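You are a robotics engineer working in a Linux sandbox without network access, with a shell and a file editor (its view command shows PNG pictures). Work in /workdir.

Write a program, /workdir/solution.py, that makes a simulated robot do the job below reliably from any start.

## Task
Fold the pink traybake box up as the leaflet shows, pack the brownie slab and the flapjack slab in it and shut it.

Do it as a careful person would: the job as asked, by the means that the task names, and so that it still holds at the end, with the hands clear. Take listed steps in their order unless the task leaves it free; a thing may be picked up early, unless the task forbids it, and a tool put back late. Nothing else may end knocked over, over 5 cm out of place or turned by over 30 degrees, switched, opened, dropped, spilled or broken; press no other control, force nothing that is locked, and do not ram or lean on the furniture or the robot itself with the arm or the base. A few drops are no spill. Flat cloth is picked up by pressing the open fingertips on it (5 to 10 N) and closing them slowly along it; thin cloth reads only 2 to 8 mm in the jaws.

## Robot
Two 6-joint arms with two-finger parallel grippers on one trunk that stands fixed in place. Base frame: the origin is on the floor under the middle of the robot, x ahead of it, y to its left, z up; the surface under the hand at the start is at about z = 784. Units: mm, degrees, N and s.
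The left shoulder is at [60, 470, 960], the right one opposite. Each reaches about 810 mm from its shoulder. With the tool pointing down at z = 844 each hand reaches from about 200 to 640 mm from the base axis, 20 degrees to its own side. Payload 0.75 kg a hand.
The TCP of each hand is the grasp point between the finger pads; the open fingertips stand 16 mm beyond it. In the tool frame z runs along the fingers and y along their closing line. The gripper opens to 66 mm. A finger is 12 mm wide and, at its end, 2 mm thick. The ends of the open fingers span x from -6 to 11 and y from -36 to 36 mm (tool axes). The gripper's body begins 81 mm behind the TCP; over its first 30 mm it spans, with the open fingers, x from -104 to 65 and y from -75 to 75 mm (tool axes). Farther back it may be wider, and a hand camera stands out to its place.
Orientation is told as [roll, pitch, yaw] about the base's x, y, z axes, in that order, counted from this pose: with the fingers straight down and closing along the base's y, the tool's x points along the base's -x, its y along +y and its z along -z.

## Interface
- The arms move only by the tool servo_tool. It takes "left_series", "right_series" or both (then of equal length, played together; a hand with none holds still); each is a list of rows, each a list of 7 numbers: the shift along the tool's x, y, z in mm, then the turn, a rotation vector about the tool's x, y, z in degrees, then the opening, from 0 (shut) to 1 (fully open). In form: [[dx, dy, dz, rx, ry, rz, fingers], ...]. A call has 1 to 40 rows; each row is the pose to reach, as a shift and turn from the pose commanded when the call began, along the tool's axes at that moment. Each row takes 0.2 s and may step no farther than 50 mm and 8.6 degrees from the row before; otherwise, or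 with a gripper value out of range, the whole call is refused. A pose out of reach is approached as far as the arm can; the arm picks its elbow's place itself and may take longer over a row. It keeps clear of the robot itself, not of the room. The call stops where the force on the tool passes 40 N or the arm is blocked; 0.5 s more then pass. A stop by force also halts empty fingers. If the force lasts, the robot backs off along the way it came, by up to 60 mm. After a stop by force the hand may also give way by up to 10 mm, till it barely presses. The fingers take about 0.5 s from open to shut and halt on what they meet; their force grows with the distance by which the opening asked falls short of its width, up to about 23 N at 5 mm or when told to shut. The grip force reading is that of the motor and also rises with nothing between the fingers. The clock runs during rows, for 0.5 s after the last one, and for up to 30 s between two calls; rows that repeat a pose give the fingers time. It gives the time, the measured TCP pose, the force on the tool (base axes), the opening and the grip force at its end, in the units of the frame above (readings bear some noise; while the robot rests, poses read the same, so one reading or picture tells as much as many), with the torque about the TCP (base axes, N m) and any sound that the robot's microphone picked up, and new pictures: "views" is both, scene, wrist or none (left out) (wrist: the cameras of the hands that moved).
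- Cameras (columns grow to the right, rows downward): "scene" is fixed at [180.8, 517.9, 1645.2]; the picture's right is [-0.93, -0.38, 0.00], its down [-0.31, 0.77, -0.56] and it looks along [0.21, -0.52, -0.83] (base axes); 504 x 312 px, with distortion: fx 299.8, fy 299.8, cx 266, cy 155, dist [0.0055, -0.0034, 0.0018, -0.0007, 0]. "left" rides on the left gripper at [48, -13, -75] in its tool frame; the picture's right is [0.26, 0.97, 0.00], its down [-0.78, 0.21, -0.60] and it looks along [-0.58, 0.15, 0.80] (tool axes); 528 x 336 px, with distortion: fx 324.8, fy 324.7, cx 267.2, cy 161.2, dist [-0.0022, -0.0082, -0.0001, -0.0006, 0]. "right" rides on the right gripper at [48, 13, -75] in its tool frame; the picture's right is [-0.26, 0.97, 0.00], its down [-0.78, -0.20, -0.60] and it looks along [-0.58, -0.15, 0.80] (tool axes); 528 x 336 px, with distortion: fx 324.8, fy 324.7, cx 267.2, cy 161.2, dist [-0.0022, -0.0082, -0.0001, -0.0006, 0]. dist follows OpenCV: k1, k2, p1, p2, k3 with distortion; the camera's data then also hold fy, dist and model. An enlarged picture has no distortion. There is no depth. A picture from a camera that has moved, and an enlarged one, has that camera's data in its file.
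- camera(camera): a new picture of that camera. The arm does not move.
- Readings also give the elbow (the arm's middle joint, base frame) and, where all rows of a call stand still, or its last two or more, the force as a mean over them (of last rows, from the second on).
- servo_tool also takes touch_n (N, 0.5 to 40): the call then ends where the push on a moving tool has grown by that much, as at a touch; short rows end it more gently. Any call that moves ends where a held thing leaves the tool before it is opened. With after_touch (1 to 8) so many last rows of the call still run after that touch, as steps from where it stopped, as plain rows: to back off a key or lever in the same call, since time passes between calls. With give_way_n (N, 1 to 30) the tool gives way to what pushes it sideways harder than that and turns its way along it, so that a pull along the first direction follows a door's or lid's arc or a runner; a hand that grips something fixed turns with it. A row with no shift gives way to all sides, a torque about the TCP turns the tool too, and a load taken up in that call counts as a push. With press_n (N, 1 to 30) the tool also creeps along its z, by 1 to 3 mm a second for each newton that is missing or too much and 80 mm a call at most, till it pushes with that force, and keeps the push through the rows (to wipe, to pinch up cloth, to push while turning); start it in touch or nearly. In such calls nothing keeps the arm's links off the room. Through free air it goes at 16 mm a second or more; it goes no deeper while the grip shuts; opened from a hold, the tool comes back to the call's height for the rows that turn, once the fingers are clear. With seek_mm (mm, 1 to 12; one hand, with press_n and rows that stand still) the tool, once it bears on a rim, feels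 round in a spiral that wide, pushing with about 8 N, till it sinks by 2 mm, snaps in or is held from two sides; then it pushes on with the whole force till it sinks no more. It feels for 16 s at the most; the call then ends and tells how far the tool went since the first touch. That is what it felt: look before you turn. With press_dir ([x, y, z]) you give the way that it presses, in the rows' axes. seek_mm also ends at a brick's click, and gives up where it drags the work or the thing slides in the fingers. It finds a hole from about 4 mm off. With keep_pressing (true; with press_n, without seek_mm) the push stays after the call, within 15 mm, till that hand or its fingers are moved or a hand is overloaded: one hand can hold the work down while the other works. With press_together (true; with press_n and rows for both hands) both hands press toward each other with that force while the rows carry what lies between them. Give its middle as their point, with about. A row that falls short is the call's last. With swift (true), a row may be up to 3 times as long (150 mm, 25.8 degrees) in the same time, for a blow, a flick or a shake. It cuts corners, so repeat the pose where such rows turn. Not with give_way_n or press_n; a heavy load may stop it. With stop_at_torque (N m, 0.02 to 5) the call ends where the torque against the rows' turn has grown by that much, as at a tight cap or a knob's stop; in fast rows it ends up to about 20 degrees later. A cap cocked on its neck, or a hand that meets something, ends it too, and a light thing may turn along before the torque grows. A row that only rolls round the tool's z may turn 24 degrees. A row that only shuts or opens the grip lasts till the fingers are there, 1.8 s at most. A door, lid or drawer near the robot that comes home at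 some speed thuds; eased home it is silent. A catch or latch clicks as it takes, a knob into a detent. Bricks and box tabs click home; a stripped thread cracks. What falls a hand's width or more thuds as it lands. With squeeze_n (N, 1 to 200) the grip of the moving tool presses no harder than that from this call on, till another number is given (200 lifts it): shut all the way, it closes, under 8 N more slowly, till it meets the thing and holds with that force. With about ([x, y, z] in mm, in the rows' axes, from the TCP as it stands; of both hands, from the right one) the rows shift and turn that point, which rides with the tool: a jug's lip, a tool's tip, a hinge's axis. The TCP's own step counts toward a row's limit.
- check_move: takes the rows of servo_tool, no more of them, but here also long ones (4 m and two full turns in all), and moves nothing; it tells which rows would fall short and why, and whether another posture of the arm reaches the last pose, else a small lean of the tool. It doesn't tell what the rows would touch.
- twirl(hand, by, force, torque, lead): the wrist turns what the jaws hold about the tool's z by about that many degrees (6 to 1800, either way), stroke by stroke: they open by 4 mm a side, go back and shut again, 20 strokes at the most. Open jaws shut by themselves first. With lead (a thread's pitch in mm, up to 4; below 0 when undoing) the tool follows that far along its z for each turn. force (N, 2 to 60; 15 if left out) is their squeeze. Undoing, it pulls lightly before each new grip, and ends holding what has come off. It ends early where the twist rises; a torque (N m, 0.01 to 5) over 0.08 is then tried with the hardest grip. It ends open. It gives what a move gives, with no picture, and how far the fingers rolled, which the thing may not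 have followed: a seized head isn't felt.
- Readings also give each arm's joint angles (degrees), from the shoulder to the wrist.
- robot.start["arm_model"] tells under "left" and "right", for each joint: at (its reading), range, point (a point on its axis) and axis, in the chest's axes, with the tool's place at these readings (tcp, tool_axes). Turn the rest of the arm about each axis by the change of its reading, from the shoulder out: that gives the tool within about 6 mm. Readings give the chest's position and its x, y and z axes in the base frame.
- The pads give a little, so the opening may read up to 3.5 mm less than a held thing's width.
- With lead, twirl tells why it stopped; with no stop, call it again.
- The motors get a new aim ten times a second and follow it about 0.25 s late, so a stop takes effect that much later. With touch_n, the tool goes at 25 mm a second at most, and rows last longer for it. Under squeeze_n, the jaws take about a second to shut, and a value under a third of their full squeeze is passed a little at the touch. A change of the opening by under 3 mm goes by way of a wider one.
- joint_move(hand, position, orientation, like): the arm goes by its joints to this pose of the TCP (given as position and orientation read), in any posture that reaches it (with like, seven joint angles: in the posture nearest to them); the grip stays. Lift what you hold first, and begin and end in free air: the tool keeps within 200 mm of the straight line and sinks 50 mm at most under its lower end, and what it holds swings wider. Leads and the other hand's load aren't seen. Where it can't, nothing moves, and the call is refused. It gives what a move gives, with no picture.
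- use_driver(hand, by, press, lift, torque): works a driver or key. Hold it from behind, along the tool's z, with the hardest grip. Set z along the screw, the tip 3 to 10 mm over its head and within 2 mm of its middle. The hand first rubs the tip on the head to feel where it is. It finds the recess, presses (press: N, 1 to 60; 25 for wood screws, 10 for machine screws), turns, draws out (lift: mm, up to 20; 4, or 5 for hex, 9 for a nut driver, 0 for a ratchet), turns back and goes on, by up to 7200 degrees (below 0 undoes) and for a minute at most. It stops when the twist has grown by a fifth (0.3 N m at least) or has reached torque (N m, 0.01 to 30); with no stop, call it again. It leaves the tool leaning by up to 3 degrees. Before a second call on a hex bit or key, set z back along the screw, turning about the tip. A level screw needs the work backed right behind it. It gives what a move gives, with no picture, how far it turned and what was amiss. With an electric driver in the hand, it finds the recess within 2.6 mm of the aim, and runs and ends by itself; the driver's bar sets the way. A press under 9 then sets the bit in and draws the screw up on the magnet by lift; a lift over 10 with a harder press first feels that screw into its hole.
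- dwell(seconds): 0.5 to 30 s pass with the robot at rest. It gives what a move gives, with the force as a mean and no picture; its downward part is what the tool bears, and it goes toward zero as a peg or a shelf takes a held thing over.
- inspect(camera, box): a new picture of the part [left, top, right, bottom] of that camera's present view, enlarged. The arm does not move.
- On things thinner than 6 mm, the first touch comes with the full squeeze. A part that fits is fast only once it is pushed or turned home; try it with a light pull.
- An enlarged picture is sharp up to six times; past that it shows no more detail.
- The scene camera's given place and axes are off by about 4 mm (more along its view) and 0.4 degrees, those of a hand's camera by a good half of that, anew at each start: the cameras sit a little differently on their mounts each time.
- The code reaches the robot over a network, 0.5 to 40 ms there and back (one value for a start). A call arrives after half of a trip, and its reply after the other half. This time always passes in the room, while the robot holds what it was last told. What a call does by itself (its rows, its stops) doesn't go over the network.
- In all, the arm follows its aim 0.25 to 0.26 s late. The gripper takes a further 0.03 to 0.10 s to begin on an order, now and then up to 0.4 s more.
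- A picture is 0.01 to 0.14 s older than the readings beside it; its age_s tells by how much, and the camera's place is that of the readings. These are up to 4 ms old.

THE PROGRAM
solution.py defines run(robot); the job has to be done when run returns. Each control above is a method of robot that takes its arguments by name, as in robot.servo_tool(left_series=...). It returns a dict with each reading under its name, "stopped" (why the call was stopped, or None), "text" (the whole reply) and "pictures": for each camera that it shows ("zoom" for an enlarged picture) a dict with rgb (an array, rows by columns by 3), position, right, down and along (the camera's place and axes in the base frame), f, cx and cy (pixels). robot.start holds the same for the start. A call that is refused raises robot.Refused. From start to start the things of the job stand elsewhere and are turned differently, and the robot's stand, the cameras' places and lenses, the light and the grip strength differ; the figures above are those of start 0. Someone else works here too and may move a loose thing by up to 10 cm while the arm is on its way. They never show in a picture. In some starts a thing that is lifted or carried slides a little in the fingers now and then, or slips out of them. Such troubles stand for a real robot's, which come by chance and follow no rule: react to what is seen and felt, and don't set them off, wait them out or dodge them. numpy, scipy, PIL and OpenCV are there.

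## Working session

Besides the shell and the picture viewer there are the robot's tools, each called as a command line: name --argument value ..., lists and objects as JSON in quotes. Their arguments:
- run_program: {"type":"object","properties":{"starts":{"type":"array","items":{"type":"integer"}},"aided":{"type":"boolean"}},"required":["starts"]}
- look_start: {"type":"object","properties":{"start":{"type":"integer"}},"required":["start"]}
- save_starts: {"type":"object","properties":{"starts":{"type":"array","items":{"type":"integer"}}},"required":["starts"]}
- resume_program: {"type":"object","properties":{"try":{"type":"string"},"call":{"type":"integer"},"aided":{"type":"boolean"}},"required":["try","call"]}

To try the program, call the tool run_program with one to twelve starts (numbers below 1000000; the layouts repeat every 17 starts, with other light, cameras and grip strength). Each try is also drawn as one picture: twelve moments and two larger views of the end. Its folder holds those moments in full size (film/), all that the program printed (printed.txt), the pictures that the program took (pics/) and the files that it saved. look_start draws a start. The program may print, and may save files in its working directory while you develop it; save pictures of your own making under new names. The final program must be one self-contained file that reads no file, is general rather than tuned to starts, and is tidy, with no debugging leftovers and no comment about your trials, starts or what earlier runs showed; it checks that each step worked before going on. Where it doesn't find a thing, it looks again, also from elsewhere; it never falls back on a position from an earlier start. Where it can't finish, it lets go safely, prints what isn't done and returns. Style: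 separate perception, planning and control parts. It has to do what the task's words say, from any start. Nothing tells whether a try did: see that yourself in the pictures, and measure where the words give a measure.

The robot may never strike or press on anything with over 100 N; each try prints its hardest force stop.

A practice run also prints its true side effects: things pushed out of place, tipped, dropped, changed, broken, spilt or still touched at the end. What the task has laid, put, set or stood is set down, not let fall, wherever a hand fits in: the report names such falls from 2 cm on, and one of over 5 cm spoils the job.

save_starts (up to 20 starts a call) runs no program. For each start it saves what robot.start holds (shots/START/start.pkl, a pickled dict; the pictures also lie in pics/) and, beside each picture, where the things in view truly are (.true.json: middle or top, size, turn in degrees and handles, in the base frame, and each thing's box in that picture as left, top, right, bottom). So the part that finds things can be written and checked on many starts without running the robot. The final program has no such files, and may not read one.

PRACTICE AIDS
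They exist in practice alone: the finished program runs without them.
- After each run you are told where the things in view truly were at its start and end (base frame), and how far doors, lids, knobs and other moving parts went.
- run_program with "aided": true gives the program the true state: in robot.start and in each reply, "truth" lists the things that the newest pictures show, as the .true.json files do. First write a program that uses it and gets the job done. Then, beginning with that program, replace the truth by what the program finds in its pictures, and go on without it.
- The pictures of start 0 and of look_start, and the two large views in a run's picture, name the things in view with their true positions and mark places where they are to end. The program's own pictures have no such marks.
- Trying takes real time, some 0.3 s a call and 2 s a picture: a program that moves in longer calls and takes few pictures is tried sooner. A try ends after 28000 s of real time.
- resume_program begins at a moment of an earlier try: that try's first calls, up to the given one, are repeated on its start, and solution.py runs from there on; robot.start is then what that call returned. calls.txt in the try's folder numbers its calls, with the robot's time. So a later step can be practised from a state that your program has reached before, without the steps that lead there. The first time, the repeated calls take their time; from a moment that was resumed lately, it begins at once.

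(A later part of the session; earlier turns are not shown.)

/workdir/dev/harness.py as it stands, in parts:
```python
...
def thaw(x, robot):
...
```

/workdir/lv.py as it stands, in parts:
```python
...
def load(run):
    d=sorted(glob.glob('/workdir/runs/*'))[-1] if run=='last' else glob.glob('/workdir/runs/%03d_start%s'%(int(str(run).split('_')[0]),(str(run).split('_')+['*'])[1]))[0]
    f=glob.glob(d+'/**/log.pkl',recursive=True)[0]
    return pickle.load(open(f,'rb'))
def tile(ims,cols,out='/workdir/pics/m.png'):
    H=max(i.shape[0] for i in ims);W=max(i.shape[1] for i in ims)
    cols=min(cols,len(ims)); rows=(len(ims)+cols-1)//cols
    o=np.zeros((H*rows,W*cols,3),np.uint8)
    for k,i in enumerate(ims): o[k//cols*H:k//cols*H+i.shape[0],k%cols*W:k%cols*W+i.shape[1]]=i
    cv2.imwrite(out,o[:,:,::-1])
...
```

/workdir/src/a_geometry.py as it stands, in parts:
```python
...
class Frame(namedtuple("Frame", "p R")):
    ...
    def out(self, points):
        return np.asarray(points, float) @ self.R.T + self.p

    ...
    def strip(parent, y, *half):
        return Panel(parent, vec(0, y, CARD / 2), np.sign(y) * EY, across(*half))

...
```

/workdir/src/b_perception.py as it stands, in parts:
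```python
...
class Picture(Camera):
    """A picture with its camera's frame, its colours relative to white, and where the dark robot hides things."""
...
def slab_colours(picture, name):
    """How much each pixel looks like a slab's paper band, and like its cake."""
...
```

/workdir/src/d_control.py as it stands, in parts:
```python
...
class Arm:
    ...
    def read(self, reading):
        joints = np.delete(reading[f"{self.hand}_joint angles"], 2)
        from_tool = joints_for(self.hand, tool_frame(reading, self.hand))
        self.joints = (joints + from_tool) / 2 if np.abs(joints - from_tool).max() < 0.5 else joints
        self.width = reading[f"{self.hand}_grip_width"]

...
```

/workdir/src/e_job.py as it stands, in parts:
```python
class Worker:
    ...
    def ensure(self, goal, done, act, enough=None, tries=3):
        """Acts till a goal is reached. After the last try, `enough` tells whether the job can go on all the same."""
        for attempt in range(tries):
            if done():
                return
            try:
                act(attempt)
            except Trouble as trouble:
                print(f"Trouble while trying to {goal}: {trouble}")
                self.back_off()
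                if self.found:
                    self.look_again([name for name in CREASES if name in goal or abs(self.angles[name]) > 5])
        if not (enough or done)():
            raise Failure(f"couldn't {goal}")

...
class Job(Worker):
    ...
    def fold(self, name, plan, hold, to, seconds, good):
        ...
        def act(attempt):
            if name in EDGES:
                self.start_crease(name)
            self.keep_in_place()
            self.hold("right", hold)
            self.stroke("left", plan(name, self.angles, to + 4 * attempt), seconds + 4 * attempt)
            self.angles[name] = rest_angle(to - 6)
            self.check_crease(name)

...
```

run_program --starts '[18,20,22,26,30,31,32,24]' --aided true

```text
start 18: the program ran to its end; ended at 901 s after 515 calls; force stops 1, the hardest at 40 N; side effects: none; picture: runs/048_start18/film.png
truly, at the start (base frame, mm): pink traybake box middle [423.0, 185.0, 785.0], turned -28.0 degrees; brownie slab middle [377.0, -137.0, 793.0], turned -18.0 degrees; pink traybake box inside top [424.0, 187.0, 787.0], turned -28.0 degrees; flapjack slab middle [548.0, -92.0, 793.0], turned 26.0 degrees; pink traybake box left side middle [325.0, 237.0, 785.0], turned to -0.0 degrees (shut 90.0, open 0.0); pink traybake box inner wall middle [343.0, 33.0, 785.0], turned to -0.0 degrees (shut 90.0, open 0.0); pink traybake box left front ear middle [277.0, 146.0, 785.0], turned to -0.0 degrees (shut 90.0, open 0.0); pink traybake box left back ear middle [373.0, 328.0, 785.0], turned to 0.0 degrees (shut 90.0, open 0.0); pink traybake box wall top middle [358.0, 62.0, 785.0], turned to -0.0 degrees (shut 90.0, open 0.0); pink traybake box front wall middle [374.0, 91.0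, 785.0], turned to -0.0 degrees (shut 90.0, open 0.0); pink traybake box back wall middle [472.0, 279.0, 785.0], turned to -0.0 degrees (shut 90.0, open 0.0); pink traybake box right front ear middle [474.0, 43.0, 785.0], turned to -0.0 degrees (shut 90.0, open 0.0); pink traybake box right side middle [522.0, 133.0, 785.0], turned to -0.0 degrees (shut 90.0, open 0.0); pink traybake box left lid wing middle [433.0, 418.0, 785.0], turned to 0.0 degrees (shut 90.0, open 0.0); pink traybake box right back ear middle [569.0, 224.0, 785.0], turned to 0.0 degrees (shut 90.0, open 0.0); pink traybake box lid middle [519.0, 369.0, 785.0], turned to 0.0 degrees (shut 90.0, open 0.0)
truly, at the end (base frame, mm): pink traybake box middle [396.0, 76.0, 785.0], turned -2.0 degrees; brownie slab middle [369.0, 78.0, 796.0], turned -92.0 degrees; pink traybake box inside top [396.0, 78.0, 787.0], turned -2.0 degrees; flapjack slab middle [548.0, -92.0, 793.0], turned 26.0 degrees; pink traybake box left back ear middle [346.0, 153.0, 815.0], turned to 85.8 degrees (shut 90.0, open 0.0); pink traybake box left side middle [315.0, 79.0, 815.0], turned to 90.0 degrees (shut 90.0, open 0.0); pink traybake box wall top middle [394.0, 3.0, 845.0], turned to 82.2 degrees (shut 90.0, open 0.0); pink traybake box right back ear middle [451.0, 150.0, 815.0], turned to 86.7 degrees (shut 90.0, open 0.0); pink traybake box back wall middle [399.0, 183.0, 785.0], turned to 0.0 degrees (shut 90.0, open 0.0); pink traybake box inner wall middle [394.0, 7.0, 816.0], turned to 97.1 degrees (shut 90.0, open 0.0); pink traybake box front wall middle [394.0, 0.0, 815.0], turned to 89.6 degrees (shut 90.0, open 0.0); pink traybake box left lid wing middle [303.0, 290.0, 785.0], turned to 0.3 degrees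 (shut 90.0, open 0.0); pink traybake box right side middle [478.0, 74.0, 815.0], turned to 89.5 degrees (shut 90.0, open 0.0); pink traybake box lid middle [402.0, 284.0, 785.0], turned to -0.0 degrees (shut 90.0, open 0.0); pink traybake box right lid wing middle [502.0, 284.0, 785.0], turned to 0.3 degrees (shut 90.0, open 0.0); pink traybake box lid flap middle [405.0, 380.0, 785.0], turned to 0.4 degrees (shut 90.0, open 0.0)
truly, parts that move: pink traybake box left side turns from 90 (shut) to 0 (open) degrees: -0 at the start, -0 to 149.2 on the way, 90 at the end; pink traybake box inner wall turns from 90 (shut) to 0 (open) degrees: -0 at the start, -0 to 110.4 on the way, 97.1 at the end; pink traybake box left front ear turns from 90 (shut) to 0 (open) degrees: -0 at the start, -37.8 to 144 on the way, 89.6 at the end; pink traybake box left back ear turns from 90 (shut) to 0 (open) degrees: 0 at the start, -37.8 to 145.7 on the way, 85.8 at the end; pink traybake box wall top turns from 90 (shut) to 0 (open) degrees: -0 at the start, -0 to 97.2 on the way, 82.2 at the end; pink traybake box front wall turns from 90 (shut) to 0 (open) degrees: -0 at the start, -0.3 to 90.4 on the way, 89.6 at the end; pink traybake box back wall turns from 90 (shut) to 0 (open) degrees: -0 at the start, -0.2 to 0.2 on the way, 0 at the end; pink traybake box right front ear turns from 90 (shut) to 0 (open) degrees: -0 at the start, -37.8 to 149.5 on the way, 89.6 at the end

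start 20: the program ran to its end; ended at 1167 s after 633 calls; force stops 4, the hardest at 44 N; side effects: none; picture: runs/048_start20/film.png
truly, at the start (base frame, mm): pink traybake box middle [488.0, 165.0, 785.0], turned 7.0 degrees; brownie slab middle [420.0, -198.0, 793.0], turned -69.0 degrees; pink traybake box inside top [488.0, 167.0, 787.0], turned 7.0 degrees; flapjack slab middle [669.0, -210.0, 793.0], turned -129.0 degrees; pink traybake box left side middle [378.0, 152.0, 785.0], turned to -0.0 degrees (shut 90.0, open 0.0); pink traybake box left front ear middle [391.0, 50.0, 785.0], turned to -0.0 degrees (shut 90.0, open 0.0); pink traybake box left back ear middle [365.0, 253.0, 785.0], turned to 0.0 degrees (shut 90.0, open 0.0); pink traybake box front wall middle [502.0, 60.0, 785.0], turned to -0.0 degrees (shut 90.0, open 0.0); pink traybake box wall top middle [506.0, 27.0, 785.0], turned to -0.0 degrees (shut 90.0, open 0.0); pink traybake box back wall middle [475.0, 271.0, 785.0], turned to -0.0 degrees (shut 90.0, open 0.0); pink traybake box inner wall middle [510.0, -5.0, 785.0], turned to 0.0 degrees (shut 90.0, open 0.0); pink traybake box left lid wing middle [364.0, 362.0, 785.0], turned to 0.0 degrees (shut 90.0, open 0.0); pink traybake box right side middle [599.0, 179.0, 785.0], turned to -0.0 degrees (shut 90.0, open 0.0); pink traybake box lid middle [463.0, 371.0, 785.0], turned to 0.0 degrees (shut 90.0, open 0.0); pink traybake box right front ear middle [611.0, 77.0, 785.0], turned to -0.0 degrees (shut 90.0, open 0.0); pink traybake box right back ear middle [586.0, 281.0, 785.0], turned to 0.0 degrees (shut 90.0, open 0.0)
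truly, at the end (base frame, mm): bundled apron middle [468.0, 702.0, 844.0], turned -82.0 degrees; bundled apron middle [470.0, 715.0, 806.0], turned -90.0 degrees; pink traybake box wall top middle [407.0, -103.0, 845.0], turned to 82.3 degrees (shut 90.0, open 0.0); pink traybake box front wall middle [407.0, -106.0, 815.0], turned to 89.6 degrees (shut 90.0, open 0.0); pink traybake box inner wall middle [407.0, -99.0, 816.0], turned to 96.9 degrees (shut 90.0, open 0.0); pink traybake box left back ear middle [354.0, 44.0, 815.0], turned to 89.5 degrees (shut 90.0, open 0.0); pink traybake box back wall middle [406.0, 48.0, 815.0], turned to 88.0 degrees (shut 90.0, open 0.0)
truly, parts that move: pink traybake box left side turns from 90 (shut) to 0 (open) degrees: -0 at the start, -0 to 147 on the way, 89.7 at the end; pink traybake box left front ear turns from 90 (shut) to 0 (open) degrees: -0 at the start, -28 to 146.8 on the way, 89.6 at the end; pink traybake box left back ear turns from 90 (shut) to 0 (open) degrees: 0 at the start, -27.9 to 146.8 on the way, 89.5 at the end; pink traybake box front wall turns from 90 (shut) to 0 (open) degrees: -0 at the start, -0.6 to 90.4 on the way, 89.6 at the end; pink traybake box wall top turns from 90 (shut) to 0 (open) degrees: -0 at the start, -0 to 97.2 on the way, 82.3 at the end; pink traybake box back wall turns from 90 (shut) to 0 (open) degrees: -0 at the start, -0.5 to 90.4 on the way, 88 at the end; pink traybake box inner wall turns from 90 (shut) to 0 (open) degrees: 0 at the start, 0 to 110.3 on the way, 96.9 at the end; pink traybake box left lid wing turns from 90 (shut) to 0 (open) degrees: 0 at the start, 0 to 159.4 on the way, 94.7 at the end

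start 22: the program ran to its end; ended at 861 s after 489 calls; force stops 0; side effects: none; picture: runs/048_start22/film.png
truly, at the start (base frame, mm): pink traybake box middle [383.0, 44.0, 785.0], turned -20.0 degrees; brownie slab middle [401.0, -236.0, 793.0], turned 171.0 degrees; pink traybake box inside top [384.0, 45.0, 787.0], turned -20.0 degrees; flapjack slab middle [558.0, -186.0, 793.0], turned -142.0 degrees; pink traybake box left side middle [279.0, 82.0, 785.0], turned to -0.0 degrees (shut 90.0, open 0.0); pink traybake box left back ear middle [314.0, 178.0, 785.0], turned to 0.0 degrees (shut 90.0, open 0.0); pink traybake box back wall middle [420.0, 144.0, 785.0], turned to -0.0 degrees (shut 90.0, open 0.0); pink traybake box left front ear middle [244.0, -15.0, 785.0], turned to -0.0 degrees (shut 90.0, open 0.0); pink traybake box front wall middle [347.0, -56.0, 785.0], turned to -0.0 degrees (shut 90.0, open 0.0); pink traybake box right side middle [488.0, 6.0, 785.0], turned to -0.0 degrees (shut 90.0, open 0.0); pink traybake box wall top middle [336.0, -87.0, 785.0], turned to -0.0 degrees (shut 90.0, open 0.0); pink traybake box right back ear middle [523.0, 103.0, 785.0], turned to 0.0 degrees (shut 90.0, open 0.0); pink traybake box left lid wing middle [362.0, 276.0, 785.0], turned to 0.0 degrees (shut 90.0, open 0.0); pink traybake box lid middle [454.0, 239.0, 785.0], turned to 0.0 degrees (shut 90.0, open 0.0); pink traybake box inner wall middle [325.0, -118.0, 785.0], turned to 0.0 degrees (shut 90.0, open 0.0); pink traybake box right front ear middle [453.0, -90.0, 785.0], turned to -0.0 degrees (shut 90.0, open 0.0)
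truly, at the end (base frame, mm): pink traybake box middle [394.0, 74.0, 785.0], turned -1.0 degrees; brownie slab middle [367.0, 77.0, 796.0], turned 89.0 degrees; pink traybake box inside top [395.0, 76.0, 787.0], turned -1.0 degrees; flapjack slab middle [537.0, -108.0, 793.0], turned -146.0 degrees; pink traybake box left back ear middle [344.0, 151.0, 815.0], turned to 85.2 degrees (shut 90.0, open 0.0); pink traybake box left side middle [313.0, 76.0, 815.0], turned to 89.7 degrees (shut 90.0, open 0.0); pink traybake box wall top middle [393.0, 1.0, 845.0], turned to 82.2 degrees (shut 90.0, open 0.0); pink traybake box right back ear middle [449.0, 148.0, 815.0], turned to 85.5 degrees (shut 90.0, open 0.0); pink traybake box back wall middle [397.0, 180.0, 785.0], turned to 0.0 degrees (shut 90.0, open 0.0); pink traybake box inner wall middle [393.0, 4.0, 816.0], turned to 97.1 degrees (shut 90.0, open 0.0); pink traybake box front wall middle [393.0, -3.0, 815.0], turned to 89.6 degrees (shut 90.0, open 0.0); pink traybake box left lid wing middle [300.0, 287.0, 785.0], turned to 0.5 degrees (shut 90.0, open 0.0); pink traybake box right side middle [476.0, 72.0, 815.0], turned to 89.8 degrees (shut 90.0, open 0.0); pink traybake box lid middle [399.0, 281.0, 785.0], turned to -0.0 degrees (shut 90.0, open 0.0); pink traybake box right lid wing middle [499.0, 282.0, 785.0], turned to 0.3 degrees (shut 90.0, open 0.0); pink traybake box lid flap middle [402.0, 378.0, 785.0], turned to 0.4 degrees (shut 90.0, open 0.0)
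truly, parts that move: pink traybake box left side turns from 90 (shut) to 0 (open) degrees: -0 at the start, -0 to 146.6 on the way, 89.7 at the end; pink traybake box left back ear turns from 90 (shut) to 0 (open) degrees: 0 at the start, -27.9 to 145.3 on the way, 85.2 at the end; pink traybake box back wall turns from 90 (shut) to 0 (open) degrees: -0 at the start, -0.5 to 0.2 on the way, 0 at the end; pink traybake box left front ear turns from 90 (shut) to 0 (open) degrees: -0 at the start, -27.9 to 144.4 on the way, 89.6 at the end; pink traybake box front wall turns from 90 (shut) to 0 (open) degrees: -0 at the start, -0.2 to 90.4 on the way, 89.6 at the end; pink traybake box right side turns from 90 (shut) to 0 (open) degrees: -0 at the start, -0 to 147.9 on the way, 89.8 at the end; pink traybake box wall top turns from 90 (shut) to 0 (open) degrees: -0 at the start, -0 to 97.2 on the way, 82.2 at the end; pink traybake box right back ear turns from 90 (shut) to 0 (open) degrees: 0 at the start, -31.8 to 145.1 on the way, 85.5 at the end

start 26: the program ran to its end; ended at 884 s after 502 calls; force stops 1, the hardest at 41 N; side effects: none; picture: runs/048_start26/film.png
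truly, at the start (base frame, mm): pink traybake box middle [421.0, 159.0, 785.0], turned -17.0 degrees; brownie slab middle [416.0, -131.0, 793.0], turned 153.0 degrees; pink traybake box inside top [421.0, 161.0, 787.0], turned -17.0 degrees; flapjack slab middle [616.0, -102.0, 793.0], turned -138.0 degrees; pink traybake box left side middle [315.0, 192.0, 785.0], turned to -0.0 degrees (shut 90.0, open 0.0); pink traybake box left front ear middle [285.0, 93.0, 785.0], turned to -0.0 degrees (shut 90.0, open 0.0); pink traybake box front wall middle [390.0, 58.0, 785.0], turned to -0.0 degrees (shut 90.0, open 0.0); pink traybake box wall top middle [380.0, 26.0, 785.0], turned to -0.0 degrees (shut 90.0, open 0.0); pink traybake box left back ear middle [345.0, 290.0, 785.0], turned to 0.0 degrees (shut 90.0, open 0.0); pink traybake box inner wall middle [371.0, -5.0, 785.0], turned to -0.0 degrees (shut 90.0, open 0.0); pink traybake box back wall middle [452.0, 261.0, 785.0], turned to -0.0 degrees (shut 90.0, open 0.0); pink traybake box right side middle [527.0, 127.0, 785.0], turned to -0.0 degrees (shut 90.0, open 0.0); pink traybake box right front ear middle [497.0, 29.0, 785.0], turned to -0.0 degrees (shut 90.0, open 0.0); pink traybake box right back ear middle [557.0, 225.0, 785.0], turned to 0.0 degrees (shut 90.0, open 0.0); pink traybake box left lid wing middle [387.0, 390.0, 785.0], turned to 0.0 degrees (shut 90.0, open 0.0); pink traybake box lid middle [481.0, 358.0, 785.0], turned to 0.0 degrees (shut 90.0, open 0.0)
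truly, at the end (base frame, mm): pink traybake box middle [398.0, 67.0, 785.0], turned -1.0 degrees; brownie slab middle [370.0, 69.0, 796.0], turned 89.0 degrees; pink traybake box inside top [398.0, 68.0, 787.0], turned -1.0 degrees; flapjack slab middle [616.0, -102.0, 793.0], turned -138.0 degrees; pink traybake box left back ear middle [347.0, 143.0, 815.0], turned to 85.7 degrees (shut 90.0, open 0.0); pink traybake box left side middle [316.0, 68.0, 815.0], turned to 89.9 degrees (shut 90.0, open 0.0); pink traybake box wall top middle [396.0, -7.0, 845.0], turned to 82.4 degrees (shut 90.0, open 0.0); pink traybake box right back ear middle [452.0, 141.0, 815.0], turned to 85.6 degrees (shut 90.0, open 0.0); pink traybake box back wall middle [400.0, 173.0, 785.0], turned to 0.0 degrees (shut 90.0, open 0.0); pink traybake box inner wall middle [396.0, -3.0, 816.0], turned to 96.9 degrees (shut 90.0, open 0.0); pink traybake box front wall middle [396.0, -10.0, 815.0], turned to 89.6 degrees (shut 90.0, open 0.0); pink traybake box left lid wing middle [302.0, 279.0, 785.0], turned to 0.6 degrees (shut 90.0, open 0.0); pink traybake box right side middle [479.0, 65.0, 815.0], turned to 89.2 degrees (shut 90.0, open 0.0); pink traybake box lid middle [402.0, 274.0, 785.0], turned to -0.0 degrees (shut 90.0, open 0.0); pink traybake box right lid wing middle [501.0, 275.0, 785.0], turned to 0.2 degrees (shut 90.0, open 0.0); pink traybake box lid flap middle [404.0, 370.0, 785.0], turned to 0.4 degrees (shut 90.0, open 0.0)
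truly, parts that move: pink traybake box left side turns from 90 (shut) to 0 (open) degrees: -0 at the start, -0 to 148.6 on the way, 89.9 at the end; pink traybake box left front ear turns from 90 (shut) to 0 (open) degrees: -0 at the start, -35.3 to 142.8 on the way, 89.6 at the end; pink traybake box front wall turns from 90 (shut) to 0 (open) degrees: -0 at the start, -1.3 to 90.4 on the way, 89.6 at the end; pink traybake box wall top turns from 90 (shut) to 0 (open) degrees: -0 at the start, -0 to 97.3 on the way, 82.4 at the end; pink traybake box left back ear turns from 90 (shut) to 0 (open) degrees: 0 at the start, -35.2 to 145.4 on the way, 85.7 at the end; pink traybake box inner wall turns from 90 (shut) to 0 (open) degrees: -0 at the start, -0 to 110.6 on the way, 96.9 at the end; pink traybake box back wall turns from 90 (shut) to 0 (open) degrees: -0 at the start, -0.3 to 0.4 on the way, 0 at the end; pink traybake box right side turns from 90 (shut) to 0 (open) degrees: -0 at the start, -0 to 147.2 on the way, 89.2 at the end

start 30: the program ran to its end; ended at 846 s after 479 calls; force stops 0; side effects: none; picture: runs/048_start30/film.png
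truly, at the start (base frame, mm): pink traybake box middle [423.0, 193.0, 785.0], turned -2.0 degrees; brownie slab middle [308.0, -47.0, 793.0], turned 98.0 degrees; pink traybake box inside top [423.0, 195.0, 787.0], turned -2.0 degrees; flapjack slab middle [595.0, -38.0, 793.0], turned -132.0 degrees; pink traybake box inner wall middle [418.0, 22.0, 785.0], turned to -0.0 degrees (shut 90.0, open 0.0); pink traybake box wall top middle [419.0, 54.0, 785.0], turned to -0.0 degrees (shut 90.0, open 0.0); pink traybake box left front ear middle [309.0, 94.0, 785.0], turned to -0.0 degrees (shut 90.0, open 0.0); pink traybake box front wall middle [420.0, 87.0, 785.0], turned to -0.0 degrees (shut 90.0, open 0.0); pink traybake box left back ear middle [315.0, 299.0, 785.0], turned to 0.0 degrees (shut 90.0, open 0.0); pink traybake box left side middle [312.0, 196.0, 785.0], turned to -0.0 degrees (shut 90.0, open 0.0); pink traybake box back wall middle [426.0, 299.0, 785.0], turned to -0.0 degrees (shut 90.0, open 0.0); pink traybake box left lid wing middle [330.0, 407.0, 785.0], turned to 0.0 degrees (shut 90.0, open 0.0); pink traybake box lid middle [429.0, 400.0, 785.0], turned to 0.0 degrees (shut 90.0, open 0.0); pink traybake box right back ear middle [537.0, 292.0, 785.0], turned to 0.0 degrees (shut 90.0, open 0.0); pink traybake box right side middle [534.0, 190.0, 785.0], turned to -0.0 degrees (shut 90.0, open 0.0); pink traybake box right lid wing middle [529.0, 401.0, 785.0], turned to 0.0 degrees (shut 90.0, open 0.0)
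truly, at the end (base frame, mm): pink traybake box middle [398.0, 120.0, 785.0], turned -1.0 degrees; brownie slab middle [371.0, 119.0, 796.0], turned 88.0 degrees; pink traybake box inside top [398.0, 122.0, 787.0], turned -1.0 degrees; flapjack slab middle [595.0, -38.0, 793.0], turned -132.0 degrees; pink traybake box left back ear middle [347.0, 197.0, 815.0], turned to 85.5 degrees (shut 90.0, open 0.0); pink traybake box left side middle [316.0, 122.0, 815.0], turned to 89.5 degrees (shut 90.0, open 0.0); pink traybake box wall top middle [396.0, 46.0, 845.0], turned to 82.2 degrees (shut 90.0, open 0.0); pink traybake box right back ear middle [452.0, 194.0, 815.0], turned to 85.6 degrees (shut 90.0, open 0.0); pink traybake box back wall middle [400.0, 226.0, 785.0], turned to 0.0 degrees (shut 90.0, open 0.0); pink traybake box inner wall middle [396.0, 50.0, 816.0], turned to 97.0 degrees (shut 90.0, open 0.0); pink traybake box front wall middle [396.0, 43.0, 815.0], turned to 89.6 degrees (shut 90.0, open 0.0); pink traybake box left lid wing middle [303.0, 333.0, 785.0], turned to 0.4 degrees (shut 90.0, open 0.0); pink traybake box right side middle [480.0, 118.0, 815.0], turned to 88.9 degrees (shut 90.0, open 0.0); pink traybake box lid middle [402.0, 327.0, 785.0], turned to -0.0 degrees (shut 90.0, open 0.0); pink traybake box right lid wing middle [502.0, 328.0, 785.0], turned to 0.2 degrees (shut 90.0, open 0.0); pink traybake box lid flap middle [405.0, 423.0, 785.0], turned to 0.0 degrees (shut 90.0, open 0.0)
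truly, parts that move: pink traybake box inner wall turns from 90 (shut) to 0 (open) degrees: -0 at the start, -0 to 110.2 on the way, 97 at the end; pink traybake box wall top turns from 90 (shut) to 0 (open) degrees: -0 at the start, -0 to 97.8 on the way, 82.2 at the end; pink traybake box left front ear turns from 90 (shut) to 0 (open) degrees: -0 at the start, -40.3 to 145.3 on the way, 89.6 at the end; pink traybake box front wall turns from 90 (shut) to 0 (open) degrees: -0 at the start, -0.3 to 90.4 on the way, 89.6 at the end; pink traybake box left back ear turns from 90 (shut) to 0 (open) degrees: 0 at the start, -40.2 to 145.3 on the way, 85.5 at the end; pink traybake box left side turns from 90 (shut) to 0 (open) degrees: -0 at the start, -0 to 149.8 on the way, 89.5 at the end; pink traybake box back wall turns from 90 (shut) to 0 (open) degrees: -0 at the start, -0.4 to 0.7 on the way, 0 at the end; pink traybake box left lid wing turns from 90 (shut) to 0 (open) degrees: 0 at the start, 0 to 0.5 on the way, 0.4 at the end

start 31: the program ran to its end; ended at 1217 s after 660 calls; force stops 2, the hardest at 42 N; side effects: none; picture: runs/048_start31/film.png
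truly, at the start (base frame, mm): pink traybake box middle [383.0, 103.0, 785.0], turned -12.0 degrees; brownie slab middle [419.0, -192.0, 793.0], turned 17.0 degrees; pink traybake box inside top [383.0, 104.0, 787.0], turned -12.0 degrees; flapjack slab middle [585.0, -175.0, 793.0], turned 48.0 degrees; pink traybake box left side middle [274.0, 126.0, 785.0], turned to -0.0 degrees (shut 90.0, open 0.0); pink traybake box back wall middle [405.0, 206.0, 785.0], turned to -0.0 degrees (shut 90.0, open 0.0); pink traybake box left back ear middle [296.0, 227.0, 785.0], turned to 0.0 degrees (shut 90.0, open 0.0); pink traybake box left front ear middle [252.0, 26.0, 785.0], turned to -0.0 degrees (shut 90.0, open 0.0); pink traybake box front wall middle [360.0, -1.0, 785.0], turned to -0.0 degrees (shut 90.0, open 0.0); pink traybake box wall top middle [353.0, -33.0, 785.0], turned to -0.0 degrees (shut 90.0, open 0.0); pink traybake box right side middle [491.0, 79.0, 785.0], turned to -0.0 degrees (shut 90.0, open 0.0); pink traybake box inner wall middle [346.0, -65.0, 785.0], turned to -0.0 degrees (shut 90.0, open 0.0); pink traybake box right back ear middle [513.0, 179.0, 785.0], turned to 0.0 degrees (shut 90.0, open 0.0); pink traybake box right front ear middle [469.0, -22.0, 785.0], turned to -0.0 degrees (shut 90.0, open 0.0); pink traybake box lid middle [427.0, 305.0, 785.0], turned to 0.0 degrees (shut 90.0, open 0.0); pink traybake box left lid wing middle [331.0, 330.0, 785.0], turned to 0.0 degrees (shut 90.0, open 0.0)
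truly, at the end (base frame, mm): bundled apron middle [418.0, 752.0, 844.0], turned -82.0 degrees; pink traybake box wall top middle [403.0, -98.0, 845.0], turned to 79.5 degrees (shut 90.0, open 0.0); pink traybake box front wall middle [403.0, -102.0, 815.0], turned to 89.6 degrees (shut 90.0, open 0.0); pink traybake box inner wall middle [403.0, -94.0, 816.0], turned to 99.7 degrees (shut 90.0, open 0.0); bundled apron middle [420.0, 765.0, 806.0], turned -90.0 degrees; pink traybake box lid flap middle [403.0, -90.0, 813.0], turned to 85.3 degrees (shut 90.0, open 0.0); pink traybake box left back ear middle [351.0, 49.0, 815.0], turned to 89.5 degrees (shut 90.0, open 0.0); pink traybake box back wall middle [403.0, 53.0, 815.0], turned to 88.0 degrees (shut 90.0, open 0.0)
truly, parts that move: pink traybake box left side turns from 90 (shut) to 0 (open) degrees: -0 at the start, -0 to 149.1 on the way, 89.8 at the end; pink traybake box back wall turns from 90 (shut) to 0 (open) degrees: -0 at the start, -0.5 to 90.4 on the way, 88 at the end; pink traybake box left back ear turns from 90 (shut) to 0 (open) degrees: 0 at the start, -37.1 to 145 on the way, 89.5 at the end; pink traybake box left front ear turns from 90 (shut) to 0 (open) degrees: -0 at the start, -37.2 to 147.4 on the way, 89.6 at the end; pink traybake box front wall turns from 90 (shut) to 0 (open) degrees: -0 at the start, -0.5 to 90.4 on the way, 89.6 at the end; pink traybake box wall top turns from 90 (shut) to 0 (open) degrees: -0 at the start, -0 to 97.4 on the way, 79.5 at the end; pink traybake box right side turns from 90 (shut) to 0 (open) degrees: -0 at the start, -0 to 146.7 on the way, 89.7 at the end; pink traybake box inner wall turns from 90 (shut) to 0 (open) degrees: -0 at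 the start, -0 to 111.3 on the way, 99.7 at the end

start 32: the program ran to its end; ended at 857 s after 495 calls; force stops 0; side effects: none; picture: runs/048_start32/film.png
truly, at the start (base frame, mm): pink traybake box middle [439.0, 98.0, 785.0], turned -8.0 degrees; brownie slab middle [360.0, -165.0, 793.0], turned 13.0 degrees; pink traybake box inside top [439.0, 100.0, 787.0], turned -8.0 degrees; flapjack slab middle [609.0, -148.0, 793.0], turned -152.0 degrees; pink traybake box left side middle [329.0, 113.0, 785.0], turned to -0.0 degrees (shut 90.0, open 0.0); pink traybake box left back ear middle [343.0, 215.0, 785.0], turned to 0.0 degrees (shut 90.0, open 0.0); pink traybake box left front ear middle [315.0, 11.0, 785.0], turned to -0.0 degrees (shut 90.0, open 0.0); pink traybake box back wall middle [453.0, 203.0, 785.0], turned to -0.0 degrees (shut 90.0, open 0.0); pink traybake box front wall middle [424.0, -7.0, 785.0], turned to -0.0 degrees (shut 90.0, open 0.0); pink traybake box wall top middle [420.0, -40.0, 785.0], turned to -0.0 degrees (shut 90.0, open 0.0); pink traybake box left lid wing middle [369.0, 320.0, 785.0], turned to 0.0 degrees (shut 90.0, open 0.0); pink traybake box inner wall middle [415.0, -72.0, 785.0], turned to -0.0 degrees (shut 90.0, open 0.0); pink traybake box right side middle [549.0, 83.0, 785.0], turned to -0.0 degrees (shut 90.0, open 0.0); pink traybake box lid middle [467.0, 303.0, 785.0], turned to 0.0 degrees (shut 90.0, open 0.0); pink traybake box right back ear middle [563.0, 185.0, 785.0], turned to 0.0 degrees (shut 90.0, open 0.0); pink traybake box right front ear middle [535.0, -19.0, 785.0], turned to -0.0 degrees (shut 90.0, open 0.0)
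truly, at the end (base frame, mm): pink traybake box middle [394.0, 69.0, 785.0], turned 0.0 degrees; brownie slab middle [366.0, 70.0, 796.0], turned -91.0 degrees; pink traybake box inside top [394.0, 71.0, 787.0], turned 0.0 degrees; flapjack slab middle [609.0, -148.0, 793.0], turned -152.0 degrees; pink traybake box left back ear middle [343.0, 145.0, 815.0], turned to 85.9 degrees (shut 90.0, open 0.0); pink traybake box left side middle [313.0, 70.0, 815.0], turned to 90.0 degrees (shut 90.0, open 0.0); pink traybake box wall top middle [394.0, -4.0, 845.0], turned to 83.2 degrees (shut 90.0, open 0.0); pink traybake box right back ear middle [447.0, 144.0, 815.0], turned to 86.1 degrees (shut 90.0, open 0.0); pink traybake box back wall middle [395.0, 176.0, 785.0], turned to 0.0 degrees (shut 90.0, open 0.0); pink traybake box inner wall middle [394.0, 0.0, 816.0], turned to 96.1 degrees (shut 90.0, open 0.0); pink traybake box front wall middle [393.0, -7.0, 815.0], turned to 89.6 degrees (shut 90.0, open 0.0); pink traybake box left lid wing middle [296.0, 281.0, 785.0], turned to 0.5 degrees (shut 90.0, open 0.0); pink traybake box right side middle [476.0, 69.0, 815.0], turned to 89.5 degrees (shut 90.0, open 0.0); pink traybake box right front ear middle [446.0, -4.0, 815.0], turned to 89.6 degrees (shut 90.0, open 0.0); pink traybake box lid middle [396.0, 277.0, 785.0], turned to -0.0 degrees (shut 90.0, open 0.0); pink traybake box right lid wing middle [495.0, 280.0, 785.0], turned to 0.3 degrees (shut 90.0, open 0.0)
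truly, parts that move: pink traybake box left side turns from 90 (shut) to 0 (open) degrees: -0 at the start, -0 to 152.9 on the way, 90 at the end; pink traybake box left back ear turns from 90 (shut) to 0 (open) degrees: 0 at the start, -51.7 to 145.8 on the way, 85.9 at the end; pink traybake box left front ear turns from 90 (shut) to 0 (open) degrees: -0 at the start, -51.8 to 145.8 on the way, 89.6 at the end; pink traybake box back wall turns from 90 (shut) to 0 (open) degrees: -0 at the start, -0.6 to 0.2 on the way, 0 at the end; pink traybake box front wall turns from 90 (shut) to 0 (open) degrees: -0 at the start, -0.2 to 90.4 on the way, 89.6 at the end; pink traybake box wall top turns from 90 (shut) to 0 (open) degrees: -0 at the start, -0 to 97.1 on the way, 83.2 at the end; pink traybake box left lid wing turns from 90 (shut) to 0 (open) degrees: 0 at the start, 0 to 0.7 on the way, 0.5 at the end; pink traybake box inner wall turns from 90 (shut) to 0 (open) degrees: -0 at the start, -0 to 109.5 on the way, 96.1 at the end

start 24: the program ran to its end; ended at 992 s after 544 calls; force stops 2, the hardest at 42 N; side effects: none; picture: runs/048_start24/film.png
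truly, at the start (base frame, mm): pink traybake box middle [369.0, 90.0, 785.0], turned -27.0 degrees; pink traybake box inside top [369.0, 91.0, 787.0], turned -27.0 degrees; flapjack slab middle [533.0, -222.0, 793.0], turned -16.0 degrees; pink traybake box left front ear middle [223.0, 48.0, 785.0], turned to -0.0 degrees (shut 90.0, open 0.0); pink traybake box left side middle [269.0, 140.0, 785.0], turned to -0.0 degrees (shut 90.0, open 0.0); pink traybake box front wall middle [321.0, -5.0, 785.0], turned to -0.0 degrees (shut 90.0, open 0.0); pink traybake box wall top middle [306.0, -34.0, 785.0], turned to -0.0 degrees (shut 90.0, open 0.0); pink traybake box inner wall middle [291.0, -63.0, 785.0], turned to -0.0 degrees (shut 90.0, open 0.0); pink traybake box left back ear middle [316.0, 231.0, 785.0], turned to 0.0 degrees (shut 90.0, open 0.0); pink traybake box right front ear middle [421.0, -52.0, 785.0], turned to -0.0 degrees (shut 90.0, open 0.0); pink traybake box back wall middle [417.0, 185.0, 785.0], turned to -0.0 degrees (shut 90.0, open 0.0); pink traybake box right side middle [468.0, 40.0, 785.0], turned to -0.0 degrees (shut 90.0, open 0.0); pink traybake box right back ear middle [514.0, 131.0, 785.0], turned to 0.0 degrees (shut 90.0, open 0.0); pink traybake box left lid wing middle [375.0, 323.0, 785.0], turned to 0.0 degrees (shut 90.0, open 0.0); pink traybake box lid middle [462.0, 275.0, 785.0], turned to 0.0 degrees (shut 90.0, open 0.0); pink traybake box right lid wing middle [552.0, 233.0, 785.0], turned to 0.0 degrees (shut 90.0, open 0.0)
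truly, at the end (base frame, mm): pink traybake box middle [390.0, 68.0, 785.0], turned -1.0 degrees; brownie slab middle [362.0, 69.0, 796.0], turned -92.0 degrees; pink traybake box inside top [390.0, 70.0, 787.0], turned -1.0 degrees; flapjack slab middle [533.0, -222.0, 793.0], turned -16.0 degrees; pink traybake box left back ear middle [340.0, 143.0, 815.0], turned to 88.5 degrees (shut 90.0, open 0.0); pink traybake box left side middle [308.0, 70.0, 815.0], turned to 89.9 degrees (shut 90.0, open 0.0); pink traybake box wall top middle [388.0, -6.0, 845.0], turned to 80.2 degrees (shut 90.0, open 0.0); pink traybake box right back ear middle [444.0, 142.0, 815.0], turned to 86.6 degrees (shut 90.0, open 0.0); pink traybake box back wall middle [393.0, 174.0, 785.0], turned to 0.0 degrees (shut 90.0, open 0.0); pink traybake box inner wall middle [388.0, -2.0, 816.0], turned to 99.0 degrees (shut 90.0, open 0.0); pink traybake box front wall middle [388.0, -9.0, 815.0], turned to 89.6 degrees (shut 90.0, open 0.0); pink traybake box left lid wing middle [296.0, 281.0, 785.0], turned to 0.5 degrees (shut 90.0, open 0.0); pink traybake box right side middle [472.0, 66.0, 815.0], turned to 88.8 degrees (shut 90.0, open 0.0); pink traybake box right front ear middle [441.0, -7.0, 815.0], turned to 89.6 degrees (shut 90.0, open 0.0); pink traybake box lid middle [395.0, 275.0, 785.0], turned to -0.0 degrees (shut 90.0, open 0.0); pink traybake box right lid wing middle [495.0, 276.0, 785.0], turned to 0.4 degrees (shut 90.0, open 0.0)
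truly, parts that move: pink traybake box left front ear turns from 90 (shut) to 0 (open) degrees: -0 at the start, -55.1 to 146.6 on the way, 89.6 at the end; pink traybake box left side turns from 90 (shut) to 0 (open) degrees: -0 at the start, -0 to 153.9 on the way, 89.9 at the end; pink traybake box front wall turns from 90 (shut) to 0 (open) degrees: -0 at the start, -0.2 to 90.4 on the way, 89.6 at the end; pink traybake box wall top turns from 90 (shut) to 0 (open) degrees: -0 at the start, -0 to 97.1 on the way, 80.2 at the end; pink traybake box inner wall turns from 90 (shut) to 0 (open) degrees: -0 at the start, -0 to 106 on the way, 99 at the end; pink traybake box left back ear turns from 90 (shut) to 0 (open) degrees: 0 at the start, -55.1 to 149.4 on the way, 88.5 at the end; pink traybake box right front ear turns from 90 (shut) to 0 (open) degrees: -0 at the start, -29.9 to 149.3 on the way, 89.6 at the end; pink traybake box back wall turns from 90 (shut) to 0 (open) degrees: -0 at the start, -0.8 to 0.3 on the way, 0 at the end
```

```bash
cd /workdir; cat > oo.sh <<'E'
# oo.sh RUN [grep -v pattern] : compact outputs of all starts of a run
for d in /workdir/runs/$(printf %03d $1)_start*; do echo "## $(basename $d)"; python3 - $d/out.txt "${2:-}" "${3:-}" <<'P'
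import sys,re
s=open(sys.argv[1]).read()
if sys.argv[2]: s=s[s.find('== '+sys.argv[2]):] if '== '+sys.argv[2] in s else ''
if sys.argv[3] and '== '+sys.argv[3] in s: s=s[:s.find('== '+sys.argv[3])]
s=re.sub(r"STOP (\d+) \S*/(\w+) \['stopped in row \d+ \((\w)\w+ hand\): (.{0,32}).*",r'STOP \1 \2 \3 \4',s)
s=re.sub(r'== (\w{1,9})\w* (\d+) t\d+',r'=\1',s).replace('Trouble while trying to','TROUBLE').replace('check_cr ','').replace('the held thing left the tool; th','left')
s=re.sub(r'\n +',' |',s); s=re.sub(r'\n=',' =',s); s=re.sub(r' +',' ',s); s=re.sub(r'\.0\b','',s).replace('[ ','[').replace(', ',' ')
print(s.strip())
P
done
E
chmod +x oo.sh; ./oo.sh 48 pack | cut -c1-900
```

```text
## 048_start18
=pack |396 pack_sla b none |412 carry b (-24 2 -1.2) ERR[4.5 1.6 4. -1.7] tilt 0 |419 sight_sl b (-27 0 0.6) |428 sight_sl f none
TROUBLE pack the flapjack: the flapjack isn't where it was |439 pack FBE=87 |443 sight_sl f none
TROUBLE pack the flapjack: the flapjack isn't where it was |454 pack FBE=87 |458 sight_sl f none
TROUBLE pack the flapjack: the flapjack isn't where it was |469 pack FBE=87 |473 sight_sl f none
TROUBLE pack the flapjack: the flapjack isn't where it was |484 pack FBE=87 |488 sight_sl f none
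TROUBLE pack the flapjack: the flapjack isn't where it was |499 pack FBE=87 |503 sight_sl f none
TROUBLE pack the flapjack: the flapjack isn't where it was |514 pack FBE=87
EXC Failure("couldn't pack the flapjack") [('pack' 1695) ('ensure' 1342)] |515 peek (397 77 -1.7)
## 048_start20
=pack |409 sight_sl b (15 -274 19.3) ERR[1.7 2.9 0. -0.8] tilt 0 |420 carry b (-25 1 0) |427 sight_sl b (-28 5 0) |431 pack_sla f (260 -289 -39.4) ERR[-0.6 2.9 0. 0.5] tilt 0 |433 sight_sl f (261 -290 -39.4) ERR[-0.1 2.5 0. 0.5] tilt 0 |436 sight_sl f (261 -290 -40) ERR[-0.1 2.5 0. -0.1] tilt 0 |444 carry f (27 -1 1.3) ERR[-1.6 -1.7 -8. 0.4] tilt 1 |451 sight_sl f (27 4 0.6) =fold_lid_ |465 drag (403 -32 0.8) |STOP 481 pinch l the force on the tool passed its
TROUBLE lift the near wing off the table: stopped in row 1 (left hand): the force on the tool passed its limit at 44 N (the readings are from after the stop); the commanded pose is now the measured one |492 start_cr NW=14 FBE=86 |508 pinch FW=13 |524 pinch FL=13 |542 NW=95 |553 FW=94 |565 FL=63 =raise_bac |576 raise_ba FBE=86 |584 lift_lid BW=7? FL=62 |594 raise_ba ERR[-1.3 2.9 0.1] BW=43?(+3~1) L=9(-3~2) FL=62 =shut |608 lower_li BW=90 L=60 FL=62(+3~2) FBE=90(-3~4) |625 press_li L=94(-4~0) FL=85(+5~10) =back_off =end
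## 048_start22
=pack |366 pack_sla b none |369 pack_sla b (12 -308 82.3) ERR[-1.4 2.8 0. 0.1] tilt 0 |374 sight_sl b (12 -308 81.7) ERR[-1.4 2.8 0. -0.5] tilt 0 |383 carry b (-27 2 -0) ERR[0.9 1.7 3. -0.3] tilt 0 |390 sight_sl b (-28 1 0.6) |394 pack_sla f none |398 pack_sla f (167 -255 -50.7) ERR[-2.4 3.1 0. -0. ] tilt 0 |401 sight_sl f none
TROUBLE pack the flapjack: the flapjack isn't where it was |413 pack FBE=86 |415 pack_sla f (146 -177 -54.5) ERR[0. 2.9 0. 0.2] tilt 0 |417 sight_sl f none
TROUBLE pack the flapjack: the flapjack isn't where it was |428 pack FBE=86 |430 pack_sla f (146 -177 -54.5) ERR[0. 2.9 0. 0.2] tilt 0 |432 sight_sl f none
TROUBLE pack the flapjack: the flapjack isn't where it was |443 pack FBE=86 |445 pack_sla f (146 -177 -54.5) ERR[0. 2.9 0. 0.2] tilt 0 |447 sight_sl f none
TROUBLE pack the flapjack: the flapjack isn't where it was |458 pack FBE=86 |460 pack_sla f (146 -177 -54.5) ERR[0. 2.9 0. 0.2] tilt 0 |462 sight_sl f none
TROUBLE pack the flapjack: the flapjack isn't where it was |473 pack FBE=86 |475 pack_sla f (146 -177 -54.5) ERR[0. 2.9 0. 0.2] tilt 0 |477 sight_sl f none
TROUBLE pack the flapjack: the flapjack isn't where it was |488 pack FBE=86
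EXC Failure("couldn't pack the flapjack") [('pack' 1695) ('ensure' 1342)] |489 peek (396 69 -1.8)
## 048_start24
=pack |439 carry b (-26 5 -0.6) |446 sight_sl b (-28 0 -0.6) |450 pack_sla f none |457 sight_sl f none |457 sight_sl f none
TROUBLE pack the flapjack: the flapjack isn't where it was |468 pack FBE=87 |470 pack_sla f (151 -283 75.6) ERR[1.1 4.5 0. 0.1] tilt 0 |472 sight_sl f none |472 sight_sl f none
TROUBLE pack the flapjack: the flapjack isn't where it was |483 pack FBE=87 |485 pack_sla f (151 -283 75.6) ERR[1.1 4.5 0. 0.1] tilt 0 |487 sight_sl f none |487 sight_sl f none
TROUBLE pack the flapjack: the flapjack isn't where it was |498 pack FBE=87 |500 pack_sla f (151 -283 75.5) ERR[1.1 4.5 0. 0.1] tilt 0 |502 sight_sl f none |502 sight_sl f none
TROUBLE pack the flapjack: the flapjack isn't where it was |513 pack FBE=87 |515 pack_sla f (151 -282 75.6) ERR[1.1 4.5 0. 0.1] tilt 0 |517 sight_sl f none |517 sight_sl f none
TROUBLE pack the flapjack: the flapjack isn't where it was |528 pack FBE=87 |530 pack_sla f (151 -283 75.6) ERR[1.1 4.5 0. 0.1] tilt 0 |532 sight_sl f none |532 sight_sl f none
TROUBLE pack the flapjack: the flapjack isn't where it was |543 pack FBE=87
EXC Failure("couldn't pack the flapjack") [('pack' 1695) ('ensure' 1342)] |544 peek (396 70 -1.2)
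## 048_start26
=pack |376 sight_sl b (20 -196 64.2) ERR[-1.1 2.7 0. 0.4] tilt 0 |388 carry b (-24 4 -1.3) |395 sight_sl b (-28 1 -0.6) |399 pack_sla f (221 -163 -46.8) ERR[-0.4 2.7 0. 0.1] tilt 0 |404 sight_sl f none
TROUBLE pack the flapjack: the flapjack isn't where it was |416 pack FBE=86 |418 pack_sla f (221 -163 -46.9) ERR[-0.4 2.7 0. 0.1] tilt 0 |421 sight_sl f none
TROUBLE pack the flapjack: the flapjack isn't where it was |433 pack FBE=86 |435 pack_sla f (221 -162 -46.9) ERR[-0.4 2.7 0. 0.1] tilt 0 |438 sight_sl f none
TROUBLE pack the flapjack: the flapjack isn't where it was |450 pack FBE=86 |452 pack_sla f (221 -162 -46.9) ERR[-0.4 2.7 0. 0.1] tilt 0 |455 sight_sl f none
TROUBLE pack the flapjack: the flapjack isn't where it was |467 pack FBE=86 |469 pack_sla f (221 -163 -46.9) ERR[-0.4 2.7 0. 0.1] tilt 0 |472 sight_sl f none
TROUBLE pack the flapjack: the flapjack isn't where it was |484 pack FBE=86 |486 pack_sla f (221 -162 -46.9) ERR[-0.4 2.7 0. 0.1] tilt 0 |489 sight_sl f none
TROUBLE pack the flapjack: the flapjack isn't where it was |501 pack FBE=86
EXC Failure("couldn't pack the flapjack") [('pack' 1695) ('ensure' 1342)] |502 peek (396 66 -0.7)
## 048_start30
=pack |347 pack_sla b none |350 pack_sla b (-93 -168 4.4) ERR[2.8 1.8 0. -3.4] tilt 0 |365 carry b (-27 7 1.1) ERR[3.3 2.2 7. 2.3] tilt 3 |372 sight_sl b (-33 -3 -2.5) |375 set_down (391 123 -0.8) |381 sight_sl f none
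TROUBLE pack the flapjack: the flapjack isn't where it was |393 pack FBE=86 |398 sight_sl f none
TROUBLE pack the flapjack: the flapjack isn't where it was |410 pack FBE=86 |415 sight_sl f none
TROUBLE pack the flapjack: the flapjack isn't where it was |427 pack FBE=86 |432 sight_sl f none
TROUBLE pack the flapjack: the flapjack isn't where it was |444 pack FBE=86 |449 sight_sl f none
TROUBLE pack the flapjack: the flapjack isn't where it was |461 pack FBE=86 |466 sight_sl f none
TROUBLE pack the flapjack: the flapjack isn't where it was |478 pack FBE=86
EXC Failure("couldn't pack the flapjack") [('pack' 1695) ('ensure' 1342)] |479 peek (391 122 -0.9)
## 048_start31
=pack |363 pack_sla b (25 -267 -72.2) ERR[0.1 2.8 0. 0.6] tilt 0 |365 sight_sl b (24 -267 106.6) ERR[-1.2 3. 0. -0.6] tilt 0 |368 sight_sl b (24 -266 106.6) ERR[-0.6 3.1 0. -0.6] tilt 0 |378 carry b (-24 4 -1.4) ERR[2.6 4.1 8. -1.5] tilt 1 |385 sight_sl b (-27 2 0) |402 carry f (27 5 0) |409 sight_sl f (25 1 0) =fold_lid_ |423 drag (404 -32 0.5) |442 pinch NW=1 |456 pinch NW=1 |STOP 462 pinch l the force on the tool passed its
TROUBLE lift the near wing off the table: stopped in row 9 (left hand): the force on the tool passed its limit at 40 N (the readings are from after the stop); the commanded pose is now the measured one |472 start_cr FBE=85 |487 pinch FW=1 |501 pinch FW=1 |515 pinch FW=14 |531 pinch (405 -23 0.2) FL=14 |547 pinch NW=14 |568 NW=96 |579 FW=95 |591 FL=63 =raise_bac |602 raise_ba FBE=85 |610 lift_lid BW=7? FL=61 |620 raise_ba ERR[-2.5 2.8 0.2] BW=43? L=9 FL=61 =shut |635 lower_li BW=90 L=62 FL=61(+4~2) NBE=90 FBE=90(-3~4) |652 press_li L=94(+25~2) FL=85(+5~10) =back_off =end
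## 048_start32
=pack |357 pack_sla b none |362 sight_sl b (-33 -233 103.8) ERR[-0.2 2.7 0. 0.4] tilt 0 |365 sight_sl b (-33 -233 103.8) ERR[-0.2 2.7 0. 0.4] tilt 0 |375 carry b (-20 6 -0) ERR[5.4 4.3 8. 0.6] tilt 0 |382 sight_sl b (-28 0 0.6) |386 pack_sla f none |390 pack_sla f (215 -214 -61.9) ERR[-1.3 2.7 0. -0.3] tilt 0 |393 sight_sl f none |393 sight_sl f none
TROUBLE pack the flapjack: the flapjack isn't where it was |404 pack FBE=86 |406 pack_sla f none |411 sight_sl f none |411 sight_sl f none
TROUBLE pack the flapjack: the flapjack isn't where it was |422 pack FBE=86 |424 pack_sla f none |426 pack_sla f (215 -213 -61.9) ERR[-0.2 3.3 0. -0.3] tilt 0 |429 sight_sl f none |429 sight_sl f none
TROUBLE pack the flapjack: the flapjack isn't where it was |440 pack FBE=86 |442 pack_sla f none |444 pack_sla f (215 -214 -61.9) ERR[-1.3 2.6 0. -0.3] tilt 0 |447 sight_sl f none |447 sight_sl f none
TROUBLE pack the flapjack: the flapjack isn't where it was |458 pack FBE=86 |460 pack_sla f none |462 pack_sla f (215 -213 -61.9) ERR[-0.7 3. 0. -0.3] tilt 0 |465 sight_sl f none |465 sight_sl f none
TROUBLE pack the flapjack: the flapjack isn't where it was |476 pack FBE=86 |478 pack_sla f none |480 pack_sla f (214 -214 -61.9) ERR[-1.3 2.6 0. -0.3] tilt 0 |483 sight_sl f none |483 sight_sl f none
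TROUBLE pack the flapjack: the flapjack isn't where it was |494 pack FBE=86
EXC Failure("couldn't pack the flapjack") [('pack' 1695) ('ensure' 1342)] |495 peek (394 73 -0.1)
```

```bash
cd /workdir && cat > sl.py <<'E'
"""sl.py : collect all slab fits of runs into slabs.pkl (picture data, frame, name, guess, truth)"""
import sys,glob,pickle,lv,numpy as np
out=[]
for d in sorted(sum([glob.glob('runs/%03d_start*'%int(r)) for r in sys.argv[1:]],[])):
    L=pickle.load(open(d+'/log.pkl','rb')); last={}
    for e in L:
        for t in e['r'].get('truth') or []:
            if 'slab' in t['name']: last[t['name']]=t
        if 'slab' in e: out.append(dict(run=d[5:8]+'_'+d.split('start')[1],n=e['n'],at=e['at'].split('/')[-1],data=next(iter(e['r']['pictures'].values())),s=e['slab'],truth=dict(last),seen=[t['name'] for t in e['r'].get('truth') or []]))
pickle.dump(out,open('slabs.pkl','wb')); print(len(out))
E
python3 sl.py 45 48; cat > G.py <<'E'
import glob
G={'__name__':'sol'}; exec(compile(''.join(open(f).read() for f in sorted(glob.glob('/workdir/src/*.py')))+open('/workdir/dev/harness.py').read(),'sol','exec'),G); globals().update({k:v for k,v in G.items() if k[:2]!='__'})
E
python3 - <<'E'
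from G import *
import lv
S=pickle.load(open('slabs.pkl','rb')); ims=[]
for r,n in (('048_18',428),('048_24',457),('048_32',393),('048_20',433)):
    e=[e for e in S if e['run']==r and e['n']==n][0]; s=thaw(e['s'],None); p=Picture(e['data'],s['frame'],(1,1))
    b,c=slab_colours(p,'flapjack')
    ims+=[cv2.resize(x,None,fx=.55,fy=.55,interpolation=cv2.INTER_AREA) for x in (e['data']['rgb'],(255*np.dstack([c,b,0*c])).astype('uint8'))]
lv.tile(ims,4)
E
```

```text
304
```

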